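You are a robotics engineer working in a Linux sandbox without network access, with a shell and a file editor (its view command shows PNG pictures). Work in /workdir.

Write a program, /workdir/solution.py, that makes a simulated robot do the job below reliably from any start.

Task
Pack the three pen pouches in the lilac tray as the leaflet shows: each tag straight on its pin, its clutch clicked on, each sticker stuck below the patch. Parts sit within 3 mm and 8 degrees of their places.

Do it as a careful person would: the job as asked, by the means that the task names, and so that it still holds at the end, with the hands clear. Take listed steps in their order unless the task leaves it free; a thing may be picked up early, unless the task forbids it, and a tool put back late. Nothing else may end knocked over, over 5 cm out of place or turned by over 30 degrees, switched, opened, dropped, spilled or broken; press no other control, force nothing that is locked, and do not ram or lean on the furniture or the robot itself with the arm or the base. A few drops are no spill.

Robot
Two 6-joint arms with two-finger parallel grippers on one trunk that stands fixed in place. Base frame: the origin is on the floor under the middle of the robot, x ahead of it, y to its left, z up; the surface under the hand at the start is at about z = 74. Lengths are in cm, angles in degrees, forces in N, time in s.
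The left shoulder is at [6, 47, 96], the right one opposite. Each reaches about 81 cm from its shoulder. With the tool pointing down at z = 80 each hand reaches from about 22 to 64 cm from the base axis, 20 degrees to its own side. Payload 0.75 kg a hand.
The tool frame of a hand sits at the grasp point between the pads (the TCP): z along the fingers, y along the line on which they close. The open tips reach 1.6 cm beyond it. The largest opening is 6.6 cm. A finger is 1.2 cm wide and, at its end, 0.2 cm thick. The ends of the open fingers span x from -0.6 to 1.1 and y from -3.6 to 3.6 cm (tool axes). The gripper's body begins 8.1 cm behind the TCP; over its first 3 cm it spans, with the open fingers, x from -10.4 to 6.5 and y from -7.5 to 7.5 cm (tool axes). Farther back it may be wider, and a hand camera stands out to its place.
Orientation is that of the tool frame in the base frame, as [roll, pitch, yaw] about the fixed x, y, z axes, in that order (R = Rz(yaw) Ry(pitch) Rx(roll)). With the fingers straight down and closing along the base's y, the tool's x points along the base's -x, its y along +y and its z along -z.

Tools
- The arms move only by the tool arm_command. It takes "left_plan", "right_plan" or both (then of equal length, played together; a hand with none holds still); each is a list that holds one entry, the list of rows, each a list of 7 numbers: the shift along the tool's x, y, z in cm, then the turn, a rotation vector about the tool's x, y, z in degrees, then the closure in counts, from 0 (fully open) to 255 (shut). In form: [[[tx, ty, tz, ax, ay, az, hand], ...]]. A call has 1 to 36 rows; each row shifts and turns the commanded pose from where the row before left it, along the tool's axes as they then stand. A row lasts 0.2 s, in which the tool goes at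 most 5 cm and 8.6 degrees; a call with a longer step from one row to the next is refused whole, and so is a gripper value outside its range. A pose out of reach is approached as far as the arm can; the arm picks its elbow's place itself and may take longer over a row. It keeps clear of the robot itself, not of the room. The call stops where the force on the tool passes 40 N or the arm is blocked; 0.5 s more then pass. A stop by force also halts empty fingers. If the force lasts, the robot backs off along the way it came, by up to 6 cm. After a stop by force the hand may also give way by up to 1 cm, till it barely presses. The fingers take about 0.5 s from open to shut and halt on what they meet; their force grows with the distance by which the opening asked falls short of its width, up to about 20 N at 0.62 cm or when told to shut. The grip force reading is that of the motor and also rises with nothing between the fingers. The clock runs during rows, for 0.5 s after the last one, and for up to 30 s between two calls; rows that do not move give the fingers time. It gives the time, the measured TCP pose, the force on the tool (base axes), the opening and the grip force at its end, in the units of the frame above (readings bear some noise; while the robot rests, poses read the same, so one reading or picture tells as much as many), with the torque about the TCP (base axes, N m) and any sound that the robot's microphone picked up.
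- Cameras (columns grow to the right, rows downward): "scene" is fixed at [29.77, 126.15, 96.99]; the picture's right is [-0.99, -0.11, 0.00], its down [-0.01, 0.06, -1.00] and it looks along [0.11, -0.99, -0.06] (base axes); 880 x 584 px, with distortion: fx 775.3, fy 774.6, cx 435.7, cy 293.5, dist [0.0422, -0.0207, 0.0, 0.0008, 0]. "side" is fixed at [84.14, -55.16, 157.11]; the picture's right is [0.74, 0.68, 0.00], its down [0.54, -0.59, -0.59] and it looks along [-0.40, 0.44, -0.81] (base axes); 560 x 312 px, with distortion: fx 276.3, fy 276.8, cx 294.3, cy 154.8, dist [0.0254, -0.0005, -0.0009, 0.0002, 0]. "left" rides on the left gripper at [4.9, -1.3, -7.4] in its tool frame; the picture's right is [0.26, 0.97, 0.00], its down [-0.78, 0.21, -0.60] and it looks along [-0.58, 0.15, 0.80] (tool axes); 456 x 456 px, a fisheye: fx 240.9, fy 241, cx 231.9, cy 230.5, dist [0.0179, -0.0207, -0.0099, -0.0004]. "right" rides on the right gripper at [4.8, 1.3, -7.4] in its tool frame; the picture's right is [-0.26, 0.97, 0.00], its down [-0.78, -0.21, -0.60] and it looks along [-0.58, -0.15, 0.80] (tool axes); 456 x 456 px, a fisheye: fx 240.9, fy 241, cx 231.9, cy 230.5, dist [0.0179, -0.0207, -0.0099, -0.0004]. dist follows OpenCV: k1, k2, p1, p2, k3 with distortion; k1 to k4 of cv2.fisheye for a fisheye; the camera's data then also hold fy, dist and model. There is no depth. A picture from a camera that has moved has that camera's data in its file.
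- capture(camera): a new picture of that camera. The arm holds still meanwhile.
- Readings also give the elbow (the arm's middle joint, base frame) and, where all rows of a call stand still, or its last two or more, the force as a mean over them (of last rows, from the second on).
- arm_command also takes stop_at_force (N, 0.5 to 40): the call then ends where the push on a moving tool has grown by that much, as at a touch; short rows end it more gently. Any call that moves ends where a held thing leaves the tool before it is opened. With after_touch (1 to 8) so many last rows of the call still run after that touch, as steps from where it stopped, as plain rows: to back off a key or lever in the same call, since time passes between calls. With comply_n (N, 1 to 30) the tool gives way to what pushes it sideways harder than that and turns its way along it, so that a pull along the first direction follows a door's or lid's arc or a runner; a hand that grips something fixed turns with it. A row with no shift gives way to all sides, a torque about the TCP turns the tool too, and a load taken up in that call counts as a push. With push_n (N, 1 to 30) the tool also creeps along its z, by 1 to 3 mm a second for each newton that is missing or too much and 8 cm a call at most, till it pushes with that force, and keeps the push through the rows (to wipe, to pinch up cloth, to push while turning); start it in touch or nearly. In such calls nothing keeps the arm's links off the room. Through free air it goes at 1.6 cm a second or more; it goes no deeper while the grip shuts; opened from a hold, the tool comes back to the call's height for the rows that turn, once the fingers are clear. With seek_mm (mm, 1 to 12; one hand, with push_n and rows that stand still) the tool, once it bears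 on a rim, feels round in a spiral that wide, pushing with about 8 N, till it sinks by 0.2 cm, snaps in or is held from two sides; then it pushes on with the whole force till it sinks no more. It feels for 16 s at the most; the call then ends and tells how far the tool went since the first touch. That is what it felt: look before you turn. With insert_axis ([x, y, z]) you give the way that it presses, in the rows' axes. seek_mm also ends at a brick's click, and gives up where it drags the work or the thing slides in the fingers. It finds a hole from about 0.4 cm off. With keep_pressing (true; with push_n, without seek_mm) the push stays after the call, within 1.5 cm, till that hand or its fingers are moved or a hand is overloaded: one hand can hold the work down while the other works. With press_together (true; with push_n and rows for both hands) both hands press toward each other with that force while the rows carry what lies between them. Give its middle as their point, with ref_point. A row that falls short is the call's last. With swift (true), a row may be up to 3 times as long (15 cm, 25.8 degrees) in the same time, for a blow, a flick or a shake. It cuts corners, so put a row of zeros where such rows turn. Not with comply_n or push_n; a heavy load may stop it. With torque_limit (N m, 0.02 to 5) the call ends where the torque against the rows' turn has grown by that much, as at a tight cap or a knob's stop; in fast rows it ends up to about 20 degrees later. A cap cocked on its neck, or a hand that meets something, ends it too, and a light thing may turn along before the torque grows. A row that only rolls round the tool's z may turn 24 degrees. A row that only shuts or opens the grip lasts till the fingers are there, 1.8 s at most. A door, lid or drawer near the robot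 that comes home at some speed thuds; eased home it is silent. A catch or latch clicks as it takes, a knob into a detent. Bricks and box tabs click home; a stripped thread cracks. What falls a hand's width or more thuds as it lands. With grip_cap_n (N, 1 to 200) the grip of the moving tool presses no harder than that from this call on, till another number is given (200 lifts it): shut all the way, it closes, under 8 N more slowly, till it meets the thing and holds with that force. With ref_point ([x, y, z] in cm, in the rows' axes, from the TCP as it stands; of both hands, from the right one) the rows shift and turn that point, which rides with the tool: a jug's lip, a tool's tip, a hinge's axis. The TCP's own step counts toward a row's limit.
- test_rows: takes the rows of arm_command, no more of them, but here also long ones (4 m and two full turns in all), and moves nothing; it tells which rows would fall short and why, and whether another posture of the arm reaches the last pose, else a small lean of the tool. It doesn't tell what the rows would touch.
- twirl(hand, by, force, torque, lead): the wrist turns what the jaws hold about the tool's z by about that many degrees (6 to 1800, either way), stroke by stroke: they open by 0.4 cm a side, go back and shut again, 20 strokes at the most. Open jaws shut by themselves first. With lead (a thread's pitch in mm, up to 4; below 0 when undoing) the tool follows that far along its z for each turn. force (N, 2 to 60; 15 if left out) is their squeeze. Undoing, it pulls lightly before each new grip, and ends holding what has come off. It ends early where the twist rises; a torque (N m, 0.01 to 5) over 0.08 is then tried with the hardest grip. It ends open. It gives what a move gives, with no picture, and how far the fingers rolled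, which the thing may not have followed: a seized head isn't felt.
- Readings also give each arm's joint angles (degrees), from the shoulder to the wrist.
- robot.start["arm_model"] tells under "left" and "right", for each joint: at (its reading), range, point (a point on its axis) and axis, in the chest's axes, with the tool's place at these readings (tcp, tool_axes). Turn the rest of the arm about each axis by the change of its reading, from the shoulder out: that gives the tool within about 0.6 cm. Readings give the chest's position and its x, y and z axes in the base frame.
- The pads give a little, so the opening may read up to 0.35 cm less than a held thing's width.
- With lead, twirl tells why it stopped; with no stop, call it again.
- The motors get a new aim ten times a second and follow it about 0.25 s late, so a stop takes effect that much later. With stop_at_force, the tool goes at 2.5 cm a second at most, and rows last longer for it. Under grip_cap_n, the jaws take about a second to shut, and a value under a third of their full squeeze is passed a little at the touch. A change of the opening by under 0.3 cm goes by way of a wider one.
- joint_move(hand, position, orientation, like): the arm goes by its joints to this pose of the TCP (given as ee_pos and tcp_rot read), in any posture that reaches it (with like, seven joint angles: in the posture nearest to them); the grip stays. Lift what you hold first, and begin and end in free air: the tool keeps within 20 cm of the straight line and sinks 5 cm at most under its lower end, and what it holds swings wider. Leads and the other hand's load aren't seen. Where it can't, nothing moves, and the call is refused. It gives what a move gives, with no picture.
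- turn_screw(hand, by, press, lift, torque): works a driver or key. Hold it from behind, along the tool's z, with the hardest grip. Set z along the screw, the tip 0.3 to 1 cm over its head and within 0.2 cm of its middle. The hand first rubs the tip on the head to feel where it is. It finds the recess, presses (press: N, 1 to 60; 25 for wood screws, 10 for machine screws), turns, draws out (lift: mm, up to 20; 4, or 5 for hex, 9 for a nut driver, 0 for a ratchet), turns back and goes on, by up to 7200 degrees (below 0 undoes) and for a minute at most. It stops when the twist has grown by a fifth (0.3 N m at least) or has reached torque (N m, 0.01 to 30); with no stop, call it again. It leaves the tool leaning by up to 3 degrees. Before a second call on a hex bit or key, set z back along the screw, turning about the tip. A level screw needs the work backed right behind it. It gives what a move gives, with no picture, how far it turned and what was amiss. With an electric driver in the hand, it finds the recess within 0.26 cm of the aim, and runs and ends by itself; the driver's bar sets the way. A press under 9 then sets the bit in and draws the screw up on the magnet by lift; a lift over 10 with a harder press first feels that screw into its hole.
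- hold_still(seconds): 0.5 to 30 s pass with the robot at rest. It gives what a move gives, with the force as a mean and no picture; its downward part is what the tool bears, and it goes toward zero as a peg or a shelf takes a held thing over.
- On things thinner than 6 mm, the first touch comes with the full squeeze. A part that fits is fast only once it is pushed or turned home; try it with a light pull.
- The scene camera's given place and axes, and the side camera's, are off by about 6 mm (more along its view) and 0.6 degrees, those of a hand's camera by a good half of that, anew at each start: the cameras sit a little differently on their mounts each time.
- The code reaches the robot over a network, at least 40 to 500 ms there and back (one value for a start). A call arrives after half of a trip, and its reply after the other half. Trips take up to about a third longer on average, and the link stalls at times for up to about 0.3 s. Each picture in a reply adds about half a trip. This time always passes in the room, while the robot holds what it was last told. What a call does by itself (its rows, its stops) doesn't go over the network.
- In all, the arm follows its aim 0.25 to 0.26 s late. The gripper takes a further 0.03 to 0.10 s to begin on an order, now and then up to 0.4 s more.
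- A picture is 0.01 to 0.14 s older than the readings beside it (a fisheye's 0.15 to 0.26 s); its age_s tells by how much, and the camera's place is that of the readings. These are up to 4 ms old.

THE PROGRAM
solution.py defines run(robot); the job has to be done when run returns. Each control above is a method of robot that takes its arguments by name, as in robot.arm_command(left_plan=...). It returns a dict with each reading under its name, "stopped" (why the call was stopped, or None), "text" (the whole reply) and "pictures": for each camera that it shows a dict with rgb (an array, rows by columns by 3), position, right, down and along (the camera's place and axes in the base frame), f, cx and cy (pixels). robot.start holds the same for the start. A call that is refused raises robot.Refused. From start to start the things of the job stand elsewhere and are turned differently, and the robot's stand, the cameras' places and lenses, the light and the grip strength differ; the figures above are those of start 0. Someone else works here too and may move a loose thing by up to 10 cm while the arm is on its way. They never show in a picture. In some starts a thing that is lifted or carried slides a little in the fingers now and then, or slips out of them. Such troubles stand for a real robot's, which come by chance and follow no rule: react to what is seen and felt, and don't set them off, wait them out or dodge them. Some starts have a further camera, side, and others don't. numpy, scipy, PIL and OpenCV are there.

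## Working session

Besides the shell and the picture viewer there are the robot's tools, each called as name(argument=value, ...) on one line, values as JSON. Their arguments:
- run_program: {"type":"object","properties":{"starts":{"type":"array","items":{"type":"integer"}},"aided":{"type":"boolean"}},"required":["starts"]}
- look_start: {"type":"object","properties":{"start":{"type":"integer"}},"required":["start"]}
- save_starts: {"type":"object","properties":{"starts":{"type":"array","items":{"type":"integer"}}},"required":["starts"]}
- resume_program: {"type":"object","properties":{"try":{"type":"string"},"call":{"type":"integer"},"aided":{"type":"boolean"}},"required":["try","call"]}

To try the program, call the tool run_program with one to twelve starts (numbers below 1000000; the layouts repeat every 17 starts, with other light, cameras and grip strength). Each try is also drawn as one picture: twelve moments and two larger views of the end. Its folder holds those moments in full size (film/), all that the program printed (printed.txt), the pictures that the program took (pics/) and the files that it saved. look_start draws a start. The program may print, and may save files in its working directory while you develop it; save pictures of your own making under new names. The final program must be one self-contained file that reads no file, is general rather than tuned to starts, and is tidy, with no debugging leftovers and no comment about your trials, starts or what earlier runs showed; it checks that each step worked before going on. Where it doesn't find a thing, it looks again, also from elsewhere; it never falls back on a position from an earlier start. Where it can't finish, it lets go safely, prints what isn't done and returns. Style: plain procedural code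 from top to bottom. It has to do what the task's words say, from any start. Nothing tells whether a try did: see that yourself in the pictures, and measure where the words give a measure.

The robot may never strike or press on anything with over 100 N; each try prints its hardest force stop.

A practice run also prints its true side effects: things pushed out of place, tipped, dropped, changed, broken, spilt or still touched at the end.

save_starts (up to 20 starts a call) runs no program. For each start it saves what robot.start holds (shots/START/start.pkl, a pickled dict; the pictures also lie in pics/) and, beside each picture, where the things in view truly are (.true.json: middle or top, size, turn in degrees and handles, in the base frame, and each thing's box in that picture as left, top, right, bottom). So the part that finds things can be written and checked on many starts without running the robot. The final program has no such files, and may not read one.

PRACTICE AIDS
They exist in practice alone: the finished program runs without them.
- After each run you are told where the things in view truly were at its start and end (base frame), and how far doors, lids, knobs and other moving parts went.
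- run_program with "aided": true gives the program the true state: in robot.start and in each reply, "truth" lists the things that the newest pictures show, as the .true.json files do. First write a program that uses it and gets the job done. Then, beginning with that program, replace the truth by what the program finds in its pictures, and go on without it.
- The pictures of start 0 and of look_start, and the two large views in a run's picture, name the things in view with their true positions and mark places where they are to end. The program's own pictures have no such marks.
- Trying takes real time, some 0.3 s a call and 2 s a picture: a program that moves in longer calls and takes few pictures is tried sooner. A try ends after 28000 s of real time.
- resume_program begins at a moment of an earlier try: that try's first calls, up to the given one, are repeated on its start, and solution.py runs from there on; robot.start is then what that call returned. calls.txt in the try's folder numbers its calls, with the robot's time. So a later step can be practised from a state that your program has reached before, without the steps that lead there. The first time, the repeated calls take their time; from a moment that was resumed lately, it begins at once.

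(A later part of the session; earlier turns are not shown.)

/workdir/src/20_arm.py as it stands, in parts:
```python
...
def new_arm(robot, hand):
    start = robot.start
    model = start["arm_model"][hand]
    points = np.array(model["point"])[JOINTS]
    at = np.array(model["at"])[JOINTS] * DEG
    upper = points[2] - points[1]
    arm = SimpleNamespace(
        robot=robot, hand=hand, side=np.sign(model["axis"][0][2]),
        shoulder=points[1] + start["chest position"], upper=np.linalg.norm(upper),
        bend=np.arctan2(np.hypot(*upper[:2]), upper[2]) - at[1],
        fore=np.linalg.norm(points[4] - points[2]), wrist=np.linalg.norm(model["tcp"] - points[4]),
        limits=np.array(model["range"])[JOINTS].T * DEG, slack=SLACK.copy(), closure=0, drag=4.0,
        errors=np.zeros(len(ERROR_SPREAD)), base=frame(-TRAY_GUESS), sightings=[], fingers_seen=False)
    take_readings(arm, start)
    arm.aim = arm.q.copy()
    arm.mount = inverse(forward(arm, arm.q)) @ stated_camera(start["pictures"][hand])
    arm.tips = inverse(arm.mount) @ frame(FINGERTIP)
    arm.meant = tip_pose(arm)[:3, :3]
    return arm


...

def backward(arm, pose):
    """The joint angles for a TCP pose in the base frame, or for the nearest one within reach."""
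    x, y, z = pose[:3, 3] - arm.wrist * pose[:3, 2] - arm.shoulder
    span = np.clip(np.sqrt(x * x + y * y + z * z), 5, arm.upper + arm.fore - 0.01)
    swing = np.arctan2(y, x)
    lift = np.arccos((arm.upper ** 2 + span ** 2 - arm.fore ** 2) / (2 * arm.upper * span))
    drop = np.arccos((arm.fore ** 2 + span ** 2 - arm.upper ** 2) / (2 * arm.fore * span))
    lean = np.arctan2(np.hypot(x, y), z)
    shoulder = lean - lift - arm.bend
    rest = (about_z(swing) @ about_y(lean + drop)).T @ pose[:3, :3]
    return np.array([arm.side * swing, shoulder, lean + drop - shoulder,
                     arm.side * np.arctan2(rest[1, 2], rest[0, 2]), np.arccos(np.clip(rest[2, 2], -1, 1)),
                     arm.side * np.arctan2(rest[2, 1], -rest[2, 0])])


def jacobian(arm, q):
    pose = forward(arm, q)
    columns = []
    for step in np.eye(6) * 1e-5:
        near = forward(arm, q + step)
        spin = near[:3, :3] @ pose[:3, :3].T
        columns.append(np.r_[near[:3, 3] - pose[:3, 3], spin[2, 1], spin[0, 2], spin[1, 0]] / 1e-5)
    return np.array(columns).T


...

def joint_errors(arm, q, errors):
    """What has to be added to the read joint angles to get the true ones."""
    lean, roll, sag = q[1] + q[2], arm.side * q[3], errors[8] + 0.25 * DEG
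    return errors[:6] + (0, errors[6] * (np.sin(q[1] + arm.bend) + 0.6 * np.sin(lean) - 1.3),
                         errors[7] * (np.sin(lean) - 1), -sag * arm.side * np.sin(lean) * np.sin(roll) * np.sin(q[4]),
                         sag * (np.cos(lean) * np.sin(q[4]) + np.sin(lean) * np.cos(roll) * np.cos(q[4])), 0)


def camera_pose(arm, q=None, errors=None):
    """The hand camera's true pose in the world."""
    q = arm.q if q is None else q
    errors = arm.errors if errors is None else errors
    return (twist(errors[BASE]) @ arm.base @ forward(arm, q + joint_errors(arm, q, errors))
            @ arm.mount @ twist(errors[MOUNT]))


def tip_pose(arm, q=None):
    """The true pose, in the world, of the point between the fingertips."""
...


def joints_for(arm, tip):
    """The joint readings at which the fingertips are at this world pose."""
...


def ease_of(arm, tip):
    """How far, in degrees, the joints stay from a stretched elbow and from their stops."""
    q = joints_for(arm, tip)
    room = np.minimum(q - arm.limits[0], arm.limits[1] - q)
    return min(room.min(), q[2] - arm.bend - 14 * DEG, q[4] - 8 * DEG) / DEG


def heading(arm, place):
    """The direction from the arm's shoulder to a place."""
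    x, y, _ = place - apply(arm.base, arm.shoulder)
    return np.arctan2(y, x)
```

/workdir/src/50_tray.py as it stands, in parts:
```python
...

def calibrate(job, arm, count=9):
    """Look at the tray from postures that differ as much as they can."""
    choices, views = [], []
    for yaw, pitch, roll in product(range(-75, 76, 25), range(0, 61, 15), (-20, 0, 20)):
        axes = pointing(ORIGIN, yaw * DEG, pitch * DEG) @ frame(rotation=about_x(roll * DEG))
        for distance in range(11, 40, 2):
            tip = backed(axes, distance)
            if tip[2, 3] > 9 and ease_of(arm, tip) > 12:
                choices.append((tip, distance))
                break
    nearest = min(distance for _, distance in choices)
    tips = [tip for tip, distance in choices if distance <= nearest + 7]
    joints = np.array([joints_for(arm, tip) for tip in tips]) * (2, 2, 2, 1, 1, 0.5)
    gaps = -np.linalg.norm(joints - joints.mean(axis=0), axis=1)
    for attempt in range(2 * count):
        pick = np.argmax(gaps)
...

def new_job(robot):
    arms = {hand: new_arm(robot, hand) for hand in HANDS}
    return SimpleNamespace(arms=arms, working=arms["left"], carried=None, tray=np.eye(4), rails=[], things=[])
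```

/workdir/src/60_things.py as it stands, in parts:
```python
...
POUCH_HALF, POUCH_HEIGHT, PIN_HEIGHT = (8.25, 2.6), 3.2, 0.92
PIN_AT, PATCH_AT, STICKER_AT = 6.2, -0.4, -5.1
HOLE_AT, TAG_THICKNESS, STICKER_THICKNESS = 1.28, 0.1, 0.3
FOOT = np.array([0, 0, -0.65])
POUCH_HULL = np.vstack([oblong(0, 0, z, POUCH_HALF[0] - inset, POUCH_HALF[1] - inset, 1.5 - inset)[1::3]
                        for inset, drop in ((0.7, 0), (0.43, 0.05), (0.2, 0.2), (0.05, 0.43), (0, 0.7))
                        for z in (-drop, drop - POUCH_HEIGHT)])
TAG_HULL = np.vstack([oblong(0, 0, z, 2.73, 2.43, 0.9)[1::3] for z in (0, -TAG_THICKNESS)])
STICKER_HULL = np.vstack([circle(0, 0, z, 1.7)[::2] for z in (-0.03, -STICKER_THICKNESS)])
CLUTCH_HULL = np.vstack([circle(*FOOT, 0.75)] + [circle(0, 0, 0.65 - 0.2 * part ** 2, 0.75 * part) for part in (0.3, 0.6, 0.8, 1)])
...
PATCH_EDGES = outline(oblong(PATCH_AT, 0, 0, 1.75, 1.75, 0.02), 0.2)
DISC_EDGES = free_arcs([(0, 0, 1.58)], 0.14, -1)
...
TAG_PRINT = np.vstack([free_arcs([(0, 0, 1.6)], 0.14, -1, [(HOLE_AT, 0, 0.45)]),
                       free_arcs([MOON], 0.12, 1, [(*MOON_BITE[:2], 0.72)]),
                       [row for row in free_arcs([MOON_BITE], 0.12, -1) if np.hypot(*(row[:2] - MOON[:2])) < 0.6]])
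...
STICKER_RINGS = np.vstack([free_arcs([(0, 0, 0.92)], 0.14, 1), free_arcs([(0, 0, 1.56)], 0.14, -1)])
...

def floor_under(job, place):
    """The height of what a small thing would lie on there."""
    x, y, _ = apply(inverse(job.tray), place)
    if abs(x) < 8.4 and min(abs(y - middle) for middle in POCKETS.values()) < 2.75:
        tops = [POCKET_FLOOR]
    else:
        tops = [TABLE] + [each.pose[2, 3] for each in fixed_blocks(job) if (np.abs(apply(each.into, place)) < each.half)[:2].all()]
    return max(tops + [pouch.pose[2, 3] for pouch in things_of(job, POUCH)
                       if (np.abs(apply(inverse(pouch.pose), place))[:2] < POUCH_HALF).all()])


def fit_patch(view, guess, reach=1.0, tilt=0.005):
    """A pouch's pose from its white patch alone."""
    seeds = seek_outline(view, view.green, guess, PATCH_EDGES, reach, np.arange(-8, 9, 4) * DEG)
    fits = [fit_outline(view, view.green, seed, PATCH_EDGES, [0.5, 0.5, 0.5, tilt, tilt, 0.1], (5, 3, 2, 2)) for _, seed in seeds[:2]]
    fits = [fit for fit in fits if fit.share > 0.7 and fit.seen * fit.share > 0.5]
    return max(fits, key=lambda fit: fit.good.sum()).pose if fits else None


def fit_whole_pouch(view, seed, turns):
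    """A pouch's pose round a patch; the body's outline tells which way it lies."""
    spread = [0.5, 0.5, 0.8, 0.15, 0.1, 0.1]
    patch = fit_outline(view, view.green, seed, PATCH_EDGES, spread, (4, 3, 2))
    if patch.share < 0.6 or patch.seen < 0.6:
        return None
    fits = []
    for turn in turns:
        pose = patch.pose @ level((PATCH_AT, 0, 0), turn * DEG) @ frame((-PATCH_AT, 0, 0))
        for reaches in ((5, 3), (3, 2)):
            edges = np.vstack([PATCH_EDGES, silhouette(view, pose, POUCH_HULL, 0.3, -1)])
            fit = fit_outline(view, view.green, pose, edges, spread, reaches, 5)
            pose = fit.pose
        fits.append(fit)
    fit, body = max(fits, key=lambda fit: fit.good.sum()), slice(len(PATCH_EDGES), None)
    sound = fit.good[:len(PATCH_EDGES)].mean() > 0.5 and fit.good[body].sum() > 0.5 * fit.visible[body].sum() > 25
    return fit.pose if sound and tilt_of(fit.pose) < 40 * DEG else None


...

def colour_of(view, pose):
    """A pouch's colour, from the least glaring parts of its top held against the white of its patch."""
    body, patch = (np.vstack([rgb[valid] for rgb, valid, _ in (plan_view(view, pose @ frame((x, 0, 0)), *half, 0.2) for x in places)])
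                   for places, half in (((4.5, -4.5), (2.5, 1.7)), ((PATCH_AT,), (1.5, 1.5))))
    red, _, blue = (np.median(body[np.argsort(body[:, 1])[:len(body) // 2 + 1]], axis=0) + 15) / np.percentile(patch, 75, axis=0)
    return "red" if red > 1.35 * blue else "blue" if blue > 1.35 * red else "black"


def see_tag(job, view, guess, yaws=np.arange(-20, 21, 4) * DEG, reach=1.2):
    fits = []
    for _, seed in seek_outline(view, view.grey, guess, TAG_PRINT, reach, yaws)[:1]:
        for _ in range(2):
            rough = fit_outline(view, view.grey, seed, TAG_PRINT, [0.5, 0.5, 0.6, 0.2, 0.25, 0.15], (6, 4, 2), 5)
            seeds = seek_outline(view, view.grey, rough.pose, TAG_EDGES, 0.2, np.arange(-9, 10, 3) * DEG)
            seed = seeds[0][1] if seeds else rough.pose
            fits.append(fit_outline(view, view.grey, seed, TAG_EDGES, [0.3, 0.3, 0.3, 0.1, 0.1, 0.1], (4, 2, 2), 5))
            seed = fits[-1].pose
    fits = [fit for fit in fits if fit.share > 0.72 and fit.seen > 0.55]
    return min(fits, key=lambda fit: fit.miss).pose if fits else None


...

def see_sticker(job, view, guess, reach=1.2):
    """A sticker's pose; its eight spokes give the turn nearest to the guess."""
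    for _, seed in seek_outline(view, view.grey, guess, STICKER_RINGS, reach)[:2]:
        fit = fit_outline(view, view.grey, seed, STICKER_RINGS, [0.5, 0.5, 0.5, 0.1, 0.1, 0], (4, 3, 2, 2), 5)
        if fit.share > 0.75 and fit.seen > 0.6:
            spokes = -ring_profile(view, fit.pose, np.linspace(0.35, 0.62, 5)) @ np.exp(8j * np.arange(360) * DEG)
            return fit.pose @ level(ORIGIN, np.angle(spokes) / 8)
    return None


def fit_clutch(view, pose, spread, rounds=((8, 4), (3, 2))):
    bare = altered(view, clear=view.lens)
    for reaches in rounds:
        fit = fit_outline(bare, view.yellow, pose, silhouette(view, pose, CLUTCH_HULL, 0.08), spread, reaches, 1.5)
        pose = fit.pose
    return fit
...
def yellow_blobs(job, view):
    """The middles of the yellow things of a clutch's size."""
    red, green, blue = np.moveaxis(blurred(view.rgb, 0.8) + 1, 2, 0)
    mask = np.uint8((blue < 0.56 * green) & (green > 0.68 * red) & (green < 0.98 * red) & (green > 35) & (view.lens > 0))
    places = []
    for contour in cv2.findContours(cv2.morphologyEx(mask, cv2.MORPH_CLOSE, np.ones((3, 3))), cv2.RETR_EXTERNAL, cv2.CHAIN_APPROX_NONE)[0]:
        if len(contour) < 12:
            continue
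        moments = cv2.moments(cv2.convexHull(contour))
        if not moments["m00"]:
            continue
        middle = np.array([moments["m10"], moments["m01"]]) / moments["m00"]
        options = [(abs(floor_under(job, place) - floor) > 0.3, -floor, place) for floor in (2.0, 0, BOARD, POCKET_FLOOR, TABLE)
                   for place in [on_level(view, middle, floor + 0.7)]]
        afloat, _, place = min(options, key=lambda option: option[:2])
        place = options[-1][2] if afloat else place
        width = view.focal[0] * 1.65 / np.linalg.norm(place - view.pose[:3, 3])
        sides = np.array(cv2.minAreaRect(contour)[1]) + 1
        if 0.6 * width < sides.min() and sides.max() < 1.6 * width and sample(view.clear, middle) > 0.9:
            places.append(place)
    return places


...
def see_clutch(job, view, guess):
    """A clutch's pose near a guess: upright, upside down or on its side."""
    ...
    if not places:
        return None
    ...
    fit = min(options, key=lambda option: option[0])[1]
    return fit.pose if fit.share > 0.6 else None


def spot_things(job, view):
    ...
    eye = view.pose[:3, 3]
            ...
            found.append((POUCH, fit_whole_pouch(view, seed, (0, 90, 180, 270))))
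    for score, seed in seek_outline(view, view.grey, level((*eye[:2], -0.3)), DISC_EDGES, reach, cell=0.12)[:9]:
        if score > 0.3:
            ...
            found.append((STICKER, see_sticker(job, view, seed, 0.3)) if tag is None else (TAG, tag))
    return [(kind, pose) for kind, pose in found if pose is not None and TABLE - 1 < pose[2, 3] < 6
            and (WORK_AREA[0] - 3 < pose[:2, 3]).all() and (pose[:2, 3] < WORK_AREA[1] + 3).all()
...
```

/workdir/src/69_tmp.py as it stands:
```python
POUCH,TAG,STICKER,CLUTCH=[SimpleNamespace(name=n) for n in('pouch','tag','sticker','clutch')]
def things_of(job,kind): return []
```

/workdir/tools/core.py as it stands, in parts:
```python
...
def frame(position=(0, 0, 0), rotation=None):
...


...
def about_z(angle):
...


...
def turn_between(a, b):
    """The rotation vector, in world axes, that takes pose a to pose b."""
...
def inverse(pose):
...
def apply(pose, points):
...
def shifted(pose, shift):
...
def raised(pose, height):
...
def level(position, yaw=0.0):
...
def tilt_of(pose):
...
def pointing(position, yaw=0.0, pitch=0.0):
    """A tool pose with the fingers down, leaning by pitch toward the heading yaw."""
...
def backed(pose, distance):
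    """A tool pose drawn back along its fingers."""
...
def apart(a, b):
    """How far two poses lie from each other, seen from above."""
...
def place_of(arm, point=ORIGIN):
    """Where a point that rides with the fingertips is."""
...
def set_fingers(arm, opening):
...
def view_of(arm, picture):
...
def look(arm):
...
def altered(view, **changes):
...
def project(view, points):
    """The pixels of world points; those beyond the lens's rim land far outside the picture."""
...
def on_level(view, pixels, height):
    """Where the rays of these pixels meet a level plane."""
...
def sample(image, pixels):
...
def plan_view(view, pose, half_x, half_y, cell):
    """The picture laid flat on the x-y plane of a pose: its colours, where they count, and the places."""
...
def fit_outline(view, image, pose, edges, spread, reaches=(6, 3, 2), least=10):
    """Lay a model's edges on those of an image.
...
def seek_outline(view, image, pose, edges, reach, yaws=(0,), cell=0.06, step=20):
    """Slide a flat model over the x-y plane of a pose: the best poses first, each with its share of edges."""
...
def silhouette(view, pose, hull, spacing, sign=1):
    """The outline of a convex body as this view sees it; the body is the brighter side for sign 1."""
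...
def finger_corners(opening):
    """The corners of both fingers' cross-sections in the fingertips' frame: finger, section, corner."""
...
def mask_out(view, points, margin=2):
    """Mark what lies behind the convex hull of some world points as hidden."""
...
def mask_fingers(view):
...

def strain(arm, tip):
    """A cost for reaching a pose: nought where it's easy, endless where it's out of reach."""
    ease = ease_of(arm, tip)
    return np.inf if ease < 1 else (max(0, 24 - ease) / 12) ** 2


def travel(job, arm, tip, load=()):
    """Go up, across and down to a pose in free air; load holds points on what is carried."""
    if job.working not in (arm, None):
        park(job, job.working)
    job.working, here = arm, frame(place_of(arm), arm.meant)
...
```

```bash
cd /workdir && rm src/69_tmp.py && python - <<'E'
p='src/20_arm.py';s=open(p).read()
a=s.index('def backward(');b=s.index('def jacobian(')
s=s[:a]+'''def backward(arm, pose):
    """The joint angles for TCP poses in the base frame, or for the nearest ones within reach."""
    x, y, z = np.moveaxis(pose[..., :3, 3] - arm.wrist * pose[..., :3, 2] - arm.shoulder, -1, 0)
    span = np.clip(np.sqrt(x * x + y * y + z * z), 5, arm.upper + arm.fore - 0.01)
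    swing, lean = np.arctan2(y, x), np.arctan2(np.hypot(x, y), z)
    upper = lean - np.arccos((arm.upper ** 2 + span ** 2 - arm.fore ** 2) / (2 * arm.upper * span)) - arm.bend
    fore = lean + np.arccos((arm.fore ** 2 + span ** 2 - arm.upper ** 2) / (2 * arm.fore * span))
    east, north, up = np.moveaxis(pose[..., :3, :3], (-2, -1), (0, 1))
    ahead, aside = np.cos(swing) * east + np.sin(swing) * north, np.cos(swing) * north - np.sin(swing) * east
    across, along = np.cos(fore) * ahead - np.sin(fore) * up, np.sin(fore) * ahead + np.cos(fore) * up
    return np.stack([arm.side * swing, upper, fore - upper, arm.side * np.arctan2(aside[2], across[2]),
                     np.arccos(np.clip(along[2], -1, 1)), arm.side * np.arctan2(along[1], -along[0])], axis=-1)


'''+s[b:]
a=s.index('def joint_errors(');b=s.index('def camera_pose(')
s=s[:a]+'''def joint_errors(arm, q, errors):
    """What has to be added to the read joint angles to get the true ones."""
    upper, fore, roll, nod = q[..., 1] + arm.bend, q[..., 1] + q[..., 2], arm.side * q[..., 3], q[..., 4]
    sag = errors[8] + 0.25 * DEG
    return errors[:6] + np.stack([0 * nod, errors[6] * (np.sin(upper) + 0.6 * np.sin(fore) - 1.3), errors[7] * (np.sin(fore) - 1),
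                                  -sag * arm.side * np.sin(fore) * np.sin(roll) * np.sin(nod),
                                  sag * (np.cos(fore) * np.sin(nod) + np.sin(fore) * np.cos(roll) * np.cos(nod)), 0 * nod], axis=-1)


'''+s[b:]
a=s.index('def ease_of(');b=s.index('def heading(')
s=s[:a]+'''def strain(arm, tip):
    """A cost for reaching poses: it grows toward a stretched elbow and the joints' stops, and is endless beyond."""
    q = joints_for(arm, tip)
    room = np.minimum(q - arm.limits[0], arm.limits[1] - q).min(axis=-1)
    ease = np.minimum(room, np.minimum(q[..., 2] - arm.bend - 14 * DEG, q[..., 4] - 15 * DEG)) / DEG
    twisted = (q[..., 3] / (90 * DEG)) ** 2 + (q[..., 5] / (180 * DEG)) ** 2
    return np.where(ease < 5, np.inf, (np.maximum(0, 26 - ease) / 12) ** 2 + twisted)


'''+s[b:]
s=s.replace('''    arm.meant = tip_pose(arm)[:3, :3]
    return arm''','''    arm.meant = tip_pose(arm)[:3, :3]
    arm.view = view_of(arm, start["pictures"][hand])
    return arm''')
open(p,'w').write(s)

p='src/50_tray.py';s=open(p).read()
s=s.replace("if tip[2, 3] > 9 and ease_of(arm, tip) > 12:","if tip[2, 3] > 9 and strain(arm, tip) < 2:")
s=s.replace("def calibrate(job, arm, count=9):","def calibrate(job, arm, count=8):")
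s=s[:s.index('def new_job(')].rstrip()+'\n\n\n'
open(p,'w').write(s)
E
cat > src/49_room.py <<'E'
# ---------------------------------------------------------------- keeping clear

TABLE, BOARD, RAIL, POCKET_FLOOR = -2.5, -1.6, -0.4, -1.2      # heights over the tray's top
WORK_AREA = np.array([(-19, -50), (22, 50)])                   # the part of the table on which things may lie
LEAFLET_FOOT, LEAFLET_LEAN, SIDE_WALL = 17.0, 30 * DEG, -53.0
SAFE_HEIGHT = 6.5                                              # nothing on the table reaches up to here
TRAY_HALF = (9.8, 12.3)
# The tray's pocket floors, ribs, sides and ends: middle of the top and half sizes.
TRAY_PARTS = ([((0, 0, POCKET_FLOOR), TRAY_HALF)] + [((0, y, 0), (9.8, 1.25)) for y in (4, -4)]
              + [((0, y, 0), (9.8, 0.8)) for y in (11.5, -11.5)] + [((x, 0, 0), (0.7, 12.3)) for x in (9.1, -9.1)])
# Points on the gripper's body, its motor, its camera and the wrist, in the fingertips' frame.
BODY_POINTS = np.vstack([[(x, y, z) for x in np.linspace(-10.75, 6.15, 9) for y in np.linspace(-7.5, 7.5, 8) for z in (-9.7, -12.7)],
                         [(x, y, z) for x, z in ((-12.5, -13.5), (6.2, -8.2), (3, -7.5), (5, -22), (-5, -22))
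                          for y in (-3.2, -1.6, 0, 1.6, 3.2)]])


def block(pose, half):
    """An obstacle: all that lies under a rectangle in the x-y plane of a pose."""
    return SimpleNamespace(top=pose[2, 3], half=np.array([*half, 0]), into=inverse(pose))


def blocks_of(job, things):
    """The table, the board, the tray, the rails and these things as obstacles."""
    blocks = [block(level((0, 0, TABLE)), (999, 999)), block(level((-0.8, 0, BOARD)), (12, 39))] + job.rails
    blocks += [block(job.tray @ frame(place), half) for place, half in TRAY_PARTS]
    for thing in things:
        pose = level(thing.pose[:3, 3]) if thing.kind is CLUTCH else thing.pose
        blocks += [block(pose @ frame(place), half) for place, half in thing.kind.parts]
    return blocks


def heights(blocks, points):
    """The height of the topmost obstacle at each point."""
    return np.max([np.where((np.abs(apply(each.into, points)) < each.half)[..., :2].all(axis=-1), each.top, TABLE)
                   for each in blocks], axis=0)


def clearance(blocks, points):
    """How far points stay from some obstacles."""
    least = 99
    for each in blocks:
        local = apply(each.into, points)
        local[:, :2] = np.abs(local[:, :2])
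        least = min(least, (local - each.half).max(axis=1).min())
    return least


def finger_points(opening):
    corners = finger_corners(opening)
    return np.vstack([np.linspace(corners[:, k], corners[:, k + 1], count).reshape(-1, 3) for k, count in enumerate((9, 3, 3))])


def body_clearance(job, blocks, tip):
    """How far the gripper's body stays from obstacles, from the leaning leaflet and from the wall at the table's end."""
    points = apply(tip, BODY_POINTS)
    x, y, z = points.T
    wall = min(SIDE_WALL, apply(job.arms["right"].base, job.arms["right"].shoulder)[1] - 15)
    return min(clearance(blocks, points), (LEAFLET_FOOT + (z - TABLE) * np.tan(LEAFLET_LEAN) - x).min() + 1, (y - wall).min())


def is_clear(job, arm, tip, margin):
    """Whether the hand, with what it carries, keeps a margin all round at this pose."""
    blocks = blocks_of(job, job.things)
    return (clearance(blocks, apply(tip, np.vstack([finger_points(arm.opening), *arm.load]))) > margin
            and body_clearance(job, blocks, tip) > margin)


def travel(job, arm, tip):
    """Go up, across and down to a pose in free air, with the other arm out of the way."""
    if job.working not in (arm, None):
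        park(job, job.working)
    job.working, here = arm, frame(place_of(arm), arm.meant)
    if apart(here, tip) < 9 and np.linalg.norm(turn_between(here, tip)) < 20 * DEG:
        corners = [raised(pose, max(here[2, 3], tip[2, 3] + 0.5) - pose[2, 3]) for pose in (here, tip)]
        if all(is_clear(job, arm, frame(place, arm.meant), 0.8) for place in np.linspace(*np.array(corners)[:, :3, 3], 5)):
            return go(arm, *corners, tip, step=2)
    points = np.vstack([BODY_POINTS, finger_points(arm.opening), *arm.load])
    lifts = [max(0, SAFE_HEIGHT + 0.5 - apply(pose, points)[:, 2].min()) for pose in (here, tip)]
    ways = []
    for more, draw in ((0, 0), (2, 0), (5, 0), (10, 0), (6, 7), (14, 14)):
        corners = [shifted(pose, about_z(heading(arm, pose[:3, 3])) @ (-draw, 0, lift + more)) for pose, lift in zip((here, tip), lifts)]
        across = [tip_pose(arm, q) for q in np.linspace(*joints_for(arm, np.array(corners)), 14)[1:-1]]
        room = min(min(apply(pose, points)[:, 2].min() - SAFE_HEIGHT, body_clearance(job, [], pose)) for pose in across)
        ways.append((room, [raised(here, lifts[0]), *corners, raised(tip, lifts[1]), tip]))
        if room > 0:
            break
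    return go(arm, *max(ways, key=lambda way: way[0])[1])


def park(job, arm):
    job.working = None
    travel(job, arm, pointing(apply(arm.base, arm.shoulder + (22, 0, 2))))
    job.working = None


def look_at(job, place, distance, swing=0):
    """A picture of a place, from open fingertips that point at it from about that far away."""
    options = []
    for arm, turn, pitch, more in product(job.arms.values(), (0, -30, 30), range(0, 56, 11), (0, 4, 8, 14, 22)):
        tip = backed(pointing(place, heading(arm, place) + (turn + swing) * DEG, pitch * DEG), distance + more)
        options.append((strain(arm, tip) + (pitch / 25) ** 2 + abs(turn) / 40 + more / 3 + (arm is not job.working), arm, tip))
    options.sort(key=lambda option: option[0])
    _, arm, tip = next((option for option in options if is_clear(job, *option[1:], 3)), options[0])
    travel(job, arm, tip)
    if arm.closure:
        set_fingers(arm, FULL_OPENING)
    return look(arm)


def viewpoint(job, arm, tip, marks, lift):
    """A pose near tip, turned like it and higher by lift or more, from which the hand's camera sees the marks."""
    view = altered(arm.view, pose=inverse(arm.tips), tips=arm.tips, opening=arm.opening, clear=arm.view.lens.copy())
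    mask_fingers(view)
    for points in arm.load:
        mask_out(view, points)
    shifts = np.array(list(product((0, -2, 2, -4, -6), (0, -2, 2, -4, 4), (0, 1.5, 3, 5, 8))))
    poses = np.array([shifted(tip, shift + (0, 0, lift)) for shift in shifts])
    hidden = [np.mean(sample(view.clear, project(view, apply(inverse(pose), marks))) < 0.9) for pose in poses]
    costs = np.linalg.norm(shifts, axis=1) / 4 + 15 * np.array(hidden) + strain(arm, poses) / 2
    return next((pose for pose in poses[np.argsort(costs)] if is_clear(job, arm, pose, 1.2)), raised(tip, lift + 5))


E
python - <<'E'
p='/workdir/src/60_things.py';s=open(p).read()
a=s.index('def floor_under(');b=s.index('def fit_patch(')
s=s[:a]+s[b:]
a=s.index('def fit_whole_pouch(');b=s.index('def colour_of(')
s=s[:a]+'''def top_colours(view, pose):
    """The colours that show of a pouch's top beside its patch, and those of the patch."""
    return [np.vstack([rgb[valid] for rgb, valid, _ in (plan_view(view, pose @ frame((x, 0, 0)), *half, 0.2) for x in places)])
            for places, half in (((4.5, -4.9), (2.5, 1.7)), ((PATCH_AT,), (1.5, 1.5)))]


def fit_whole_pouch(view, seed, turns):
    """A pouch's pose round a patch; the body's outline tells which way it lies."""
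    spread = [0.5, 0.5, 0.8, 0.15, 0.1, 0.1]
    patch = fit_outline(view, view.green, seed, PATCH_EDGES, spread, (4, 3, 2))
    if patch.share < 0.6 or patch.seen < 0.6:
        return None
    fits = []
    for turn in turns:
        pose = patch.pose @ level((PATCH_AT, 0, 0), turn * DEG) @ frame((-PATCH_AT, 0, 0))
        for reaches in ((5, 3), (3, 2)):
            edges = np.vstack([PATCH_EDGES, silhouette(view, pose, POUCH_HULL, 0.3, -1)])
            fit = fit_outline(view, view.green, pose, edges, spread, reaches, 5)
            pose = fit.pose
        fits.append(fit)
    fit, body = max(fits, key=lambda fit: fit.good.sum()), slice(len(PATCH_EDGES), None)
    top, white = top_colours(view, fit.pose)
    sound = (fit.good[:len(PATCH_EDGES)].mean() > 0.5 and fit.good[body].sum() > 0.5 * fit.visible[body].sum() > 25
             and len(top) > 400 and len(white) > 60 and np.median(top[:, 1]) < 0.6 * np.percentile(white[:, 1], 75))
    return fit.pose if sound and tilt_of(fit.pose) < 40 * DEG else None


def see_pouch(job, view, guess):
    seeds = seek_outline(view, view.green, guess, PATCH_EDGES, 2.5, np.arange(-20, 21, 5) * DEG, 0.08)
    return fit_whole_pouch(view, seeds[0][1], (0, 180)) if seeds else None


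'''+s[b:]
a=s.index('def colour_of(');b=s.index('def see_tag(')
s=s[:a]+'''def colour_of(view, pose):
    """A pouch's colour, from the least glaring parts of its top held against the white of its patch."""
    top, white = top_colours(view, pose)
    red, _, blue = (np.median(top[np.argsort(top[:, 1])[:len(top) // 2]], axis=0) + 15) / np.percentile(white, 75, axis=0)
    return "red" if red > 1.35 * blue else "blue" if blue > 1.35 * red else "black"


'''+s[b:]
s=s.replace("def see_tag(job, view, guess, yaws=np.arange(-20, 21, 4) * DEG, reach=1.2):","def see_tag(job, view, guess):")
s=s.replace("seek_outline(view, view.grey, guess, TAG_PRINT, reach, yaws)[:1]","seek_outline(view, view.grey, guess, TAG_PRINT, 1.5, np.arange(-42, 43, 6) * DEG)[:1]")
s=s.replace("def see_sticker(job, view, guess, reach=1.2):","def see_sticker(job, view, guess):")
s=s.replace('''    for _, seed in seek_outline(view, view.grey, guess, STICKER_RINGS, reach)[:2]:''','''    for _, seed in seek_outline(view, view.grey, guess, STICKER_RINGS, 1.5)[:2]:''')
s=s.replace('''            return fit.pose @ level(ORIGIN, np.angle(spokes) / 8)
    return None
''','''            return fit.pose @ level(ORIGIN, np.angle(spokes) / 8)
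    rim = silhouette(view, guess, STICKER_HULL, 0.14)
    for _, seed in seek_outline(view, view.grey, guess, rim, 1.0)[:1]:
        fit = fit_outline(view, view.grey, seed, rim, [0.5, 0.5, 0.2, 0.02, 0.02, 0], (4, 3, 2))
        glare = plan_view(view, fit.pose, 1, 1, 0.1)[0].mean(axis=2)
        if fit.share > 0.55 and fit.seen > 0.6 and np.median(glare) > 215:
            return fit.pose
    return None
''')
s=s.replace('''    """A sticker's pose; its eight spokes give the turn nearest to the guess."""''','''    """A sticker's pose; its eight spokes give the turn nearest to the guess.  Under glare only its rim shows."""''')
s=s.replace('''    places = []
    for contour''','''    places, ground = [], blocks_of(job, things_of(job, POUCH))
    for contour''')
s=s.replace('''        options = [(abs(floor_under(job, place) - floor) > 0.3, -floor, place) for floor in (2.0, 0, BOARD, POCKET_FLOOR, TABLE)
                   for place in [on_level(view, middle, floor + 0.7)]]
        afloat, _, place = min(options, key=lambda option: option[:2])
        place = options[-1][2] if afloat else place
''','''        floors = sorted({each.top for each in ground}, reverse=True)
        options = np.array([on_level(view, middle, floor + 0.7) for floor in floors])
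        place = options[np.argmin(np.abs(heights(ground, options) - floors) > 0.05)]
''')
s=s.replace("return fit.pose if fit.share > 0.6 else None","return fit.pose if fit.share > 0.45 else None")
a=s.index('    for score, seed in seek_outline(view, view.grey, level((*eye[:2], -0.3))');b=s.index('    return [(kind, pose) for kind, pose in found')
s=s[:a]+'''    for score, seed in seek_outline(view, view.grey, level((*eye[:2], -0.3)), DISC_EDGES, reach, cell=0.12)[:12]:
        turned = seek_outline(view, view.grey, seed, TAG_PRINT, 0.3, np.arange(0, 360, 10) * DEG) if score > 0.4 else []
        for _, turned_seed in turned[:1]:
            tag = fit_outline(view, view.grey, turned_seed, TAG_PRINT, [0.5, 0.5, 0.8, 0.05, 0.05, 0.15], (3, 2), 5)
            sticker = fit_outline(view, view.grey, seed, STICKER_RINGS, [0.5, 0.5, 0.15, 0.05, 0.05, 0], (3, 2), 5)
            kind, fit = (TAG, tag) if tag.share > sticker.share else (STICKER, sticker)
            if fit.share > 0.88 and fit.seen > 0.7:
                found.append((kind, fit.pose))
'''+s[b:]
open(p,'w').write(s)
E
cat > src/70_kinds.py <<'E'
# ---------------------------------------------------------------- how each kind of thing is handled

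def edge_grip(depth, yaw, pitch):
    """Fingertips that reach depth below the middle of a thin thing and meet its edge squarely."""
    lean = abs(pitch)
    behind, ahead = np.array((11, 20) if pitch >= 0 else (20, 11)) * DEG
    first = -depth * np.tan(lean + behind)
    last = min(depth / np.tan(lean + 1e-3), 0.98 / np.cos(lean) - depth * np.tan(lean - ahead))
    along = np.sign(pitch) * (0.49 * np.cos(lean) - (first + last) / 2)
    return level(ORIGIN, yaw) @ pointing((along, 0, 0.49 * np.sin(lean) - depth), 0, pitch)


def clutch_grip(pitch):
    """Fingertips across a clutch's barrel, from any side of its length."""
    grip = pointing(ORIGIN, 0, pitch)
    return backed(grip, -0.15)


def new_kind(name, grips, **facts):
    """hull, parts: its shape; grips: cost and fingertip pose in its frame; opening, width: the fingers' gap before
    and in the grip; lead: the point that is aimed; hover: the height for aiming; tolerance: how well it is aimed."""
    return SimpleNamespace(name=name, grip_costs=np.array([cost for cost, _ in grips]),
                           grips=np.array([grip for _, grip in grips]), **facts)


POUCH = new_kind(
    "pouch", [((pitch / 35) ** 2 + (x / 4) ** 2, pointing((x, 0, -1.4), yaw * DEG, pitch * DEG))
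              for x, yaw, pitch in product((0, -2, 2, -4, 4), (0, 180), range(-30, 41, 10))],
    hull=POUCH_HULL, parts=[(ORIGIN, POUCH_HALF), ((PIN_AT, 0, PIN_HEIGHT), (0.2, 0.2))], see=see_pouch,
    opening=FULL_OPENING, width=(4.8, 5.5), lead=ORIGIN, hover=1.8, tolerance=0.1, turns=[0])
TAG = new_kind(
    "tag", [(((pitch - 10) / 30) ** 2, raised(edge_grip(0.42, yaw * DEG, pitch * DEG), -0.05))
            for yaw, pitch in product((0, 180), range(-30, 46, 5))]
    + [(4, pointing((0, 0, -TAG_THICKNESS), yaw * DEG)) for yaw in (0, 180)],
    hull=TAG_HULL, parts=[(ORIGIN, (2.7, 2.4))], see=see_tag,
    opening=5.4, width=(3.5, 4.4), lead=np.array([HOLE_AT, 0, 0]), hover=1.4, tolerance=0.06, turns=[0])
CLUTCH = new_kind(
    "clutch", [(0, clutch_grip(pitch * DEG)) for pitch in range(-180, 180, 10)],
    hull=CLUTCH_HULL, parts=[((0, 0, 0.7), (0.8, 0.8))], see=see_clutch,
    opening=3.2, width=(1.2, 1.65), lead=FOOT, hover=1.2, tolerance=0.04, turns=range(0, 360, 15))
STICKER = new_kind(
    "sticker", [(((pitch - 5) / 30) ** 2 + (np.sin(yaw * DEG) / 0.6) ** 2, raised(edge_grip(0.25, yaw * DEG, pitch * DEG), -0.15))
                for yaw, pitch in product(range(-180, 180, 10), range(-20, 46, 5))],
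    hull=STICKER_HULL, parts=[(ORIGIN, (1.7, 1.7))], see=see_sticker,
    opening=4.8, width=(2.95, 3.5), lead=ORIGIN, hover=0.9, tolerance=0.07, turns=[0])
KINDS = (POUCH, TAG, CLUTCH, STICKER)
MOUNTS = {"tag": level((PIN_AT - HOLE_AT, 0, TAG_THICKNESS)), "clutch": level((PIN_AT, 0, TAG_THICKNESS - FOOT[2])),
          "sticker": level((STICKER_AT, 0, STICKER_THICKNESS))}


E
```

```text
(no output)
```

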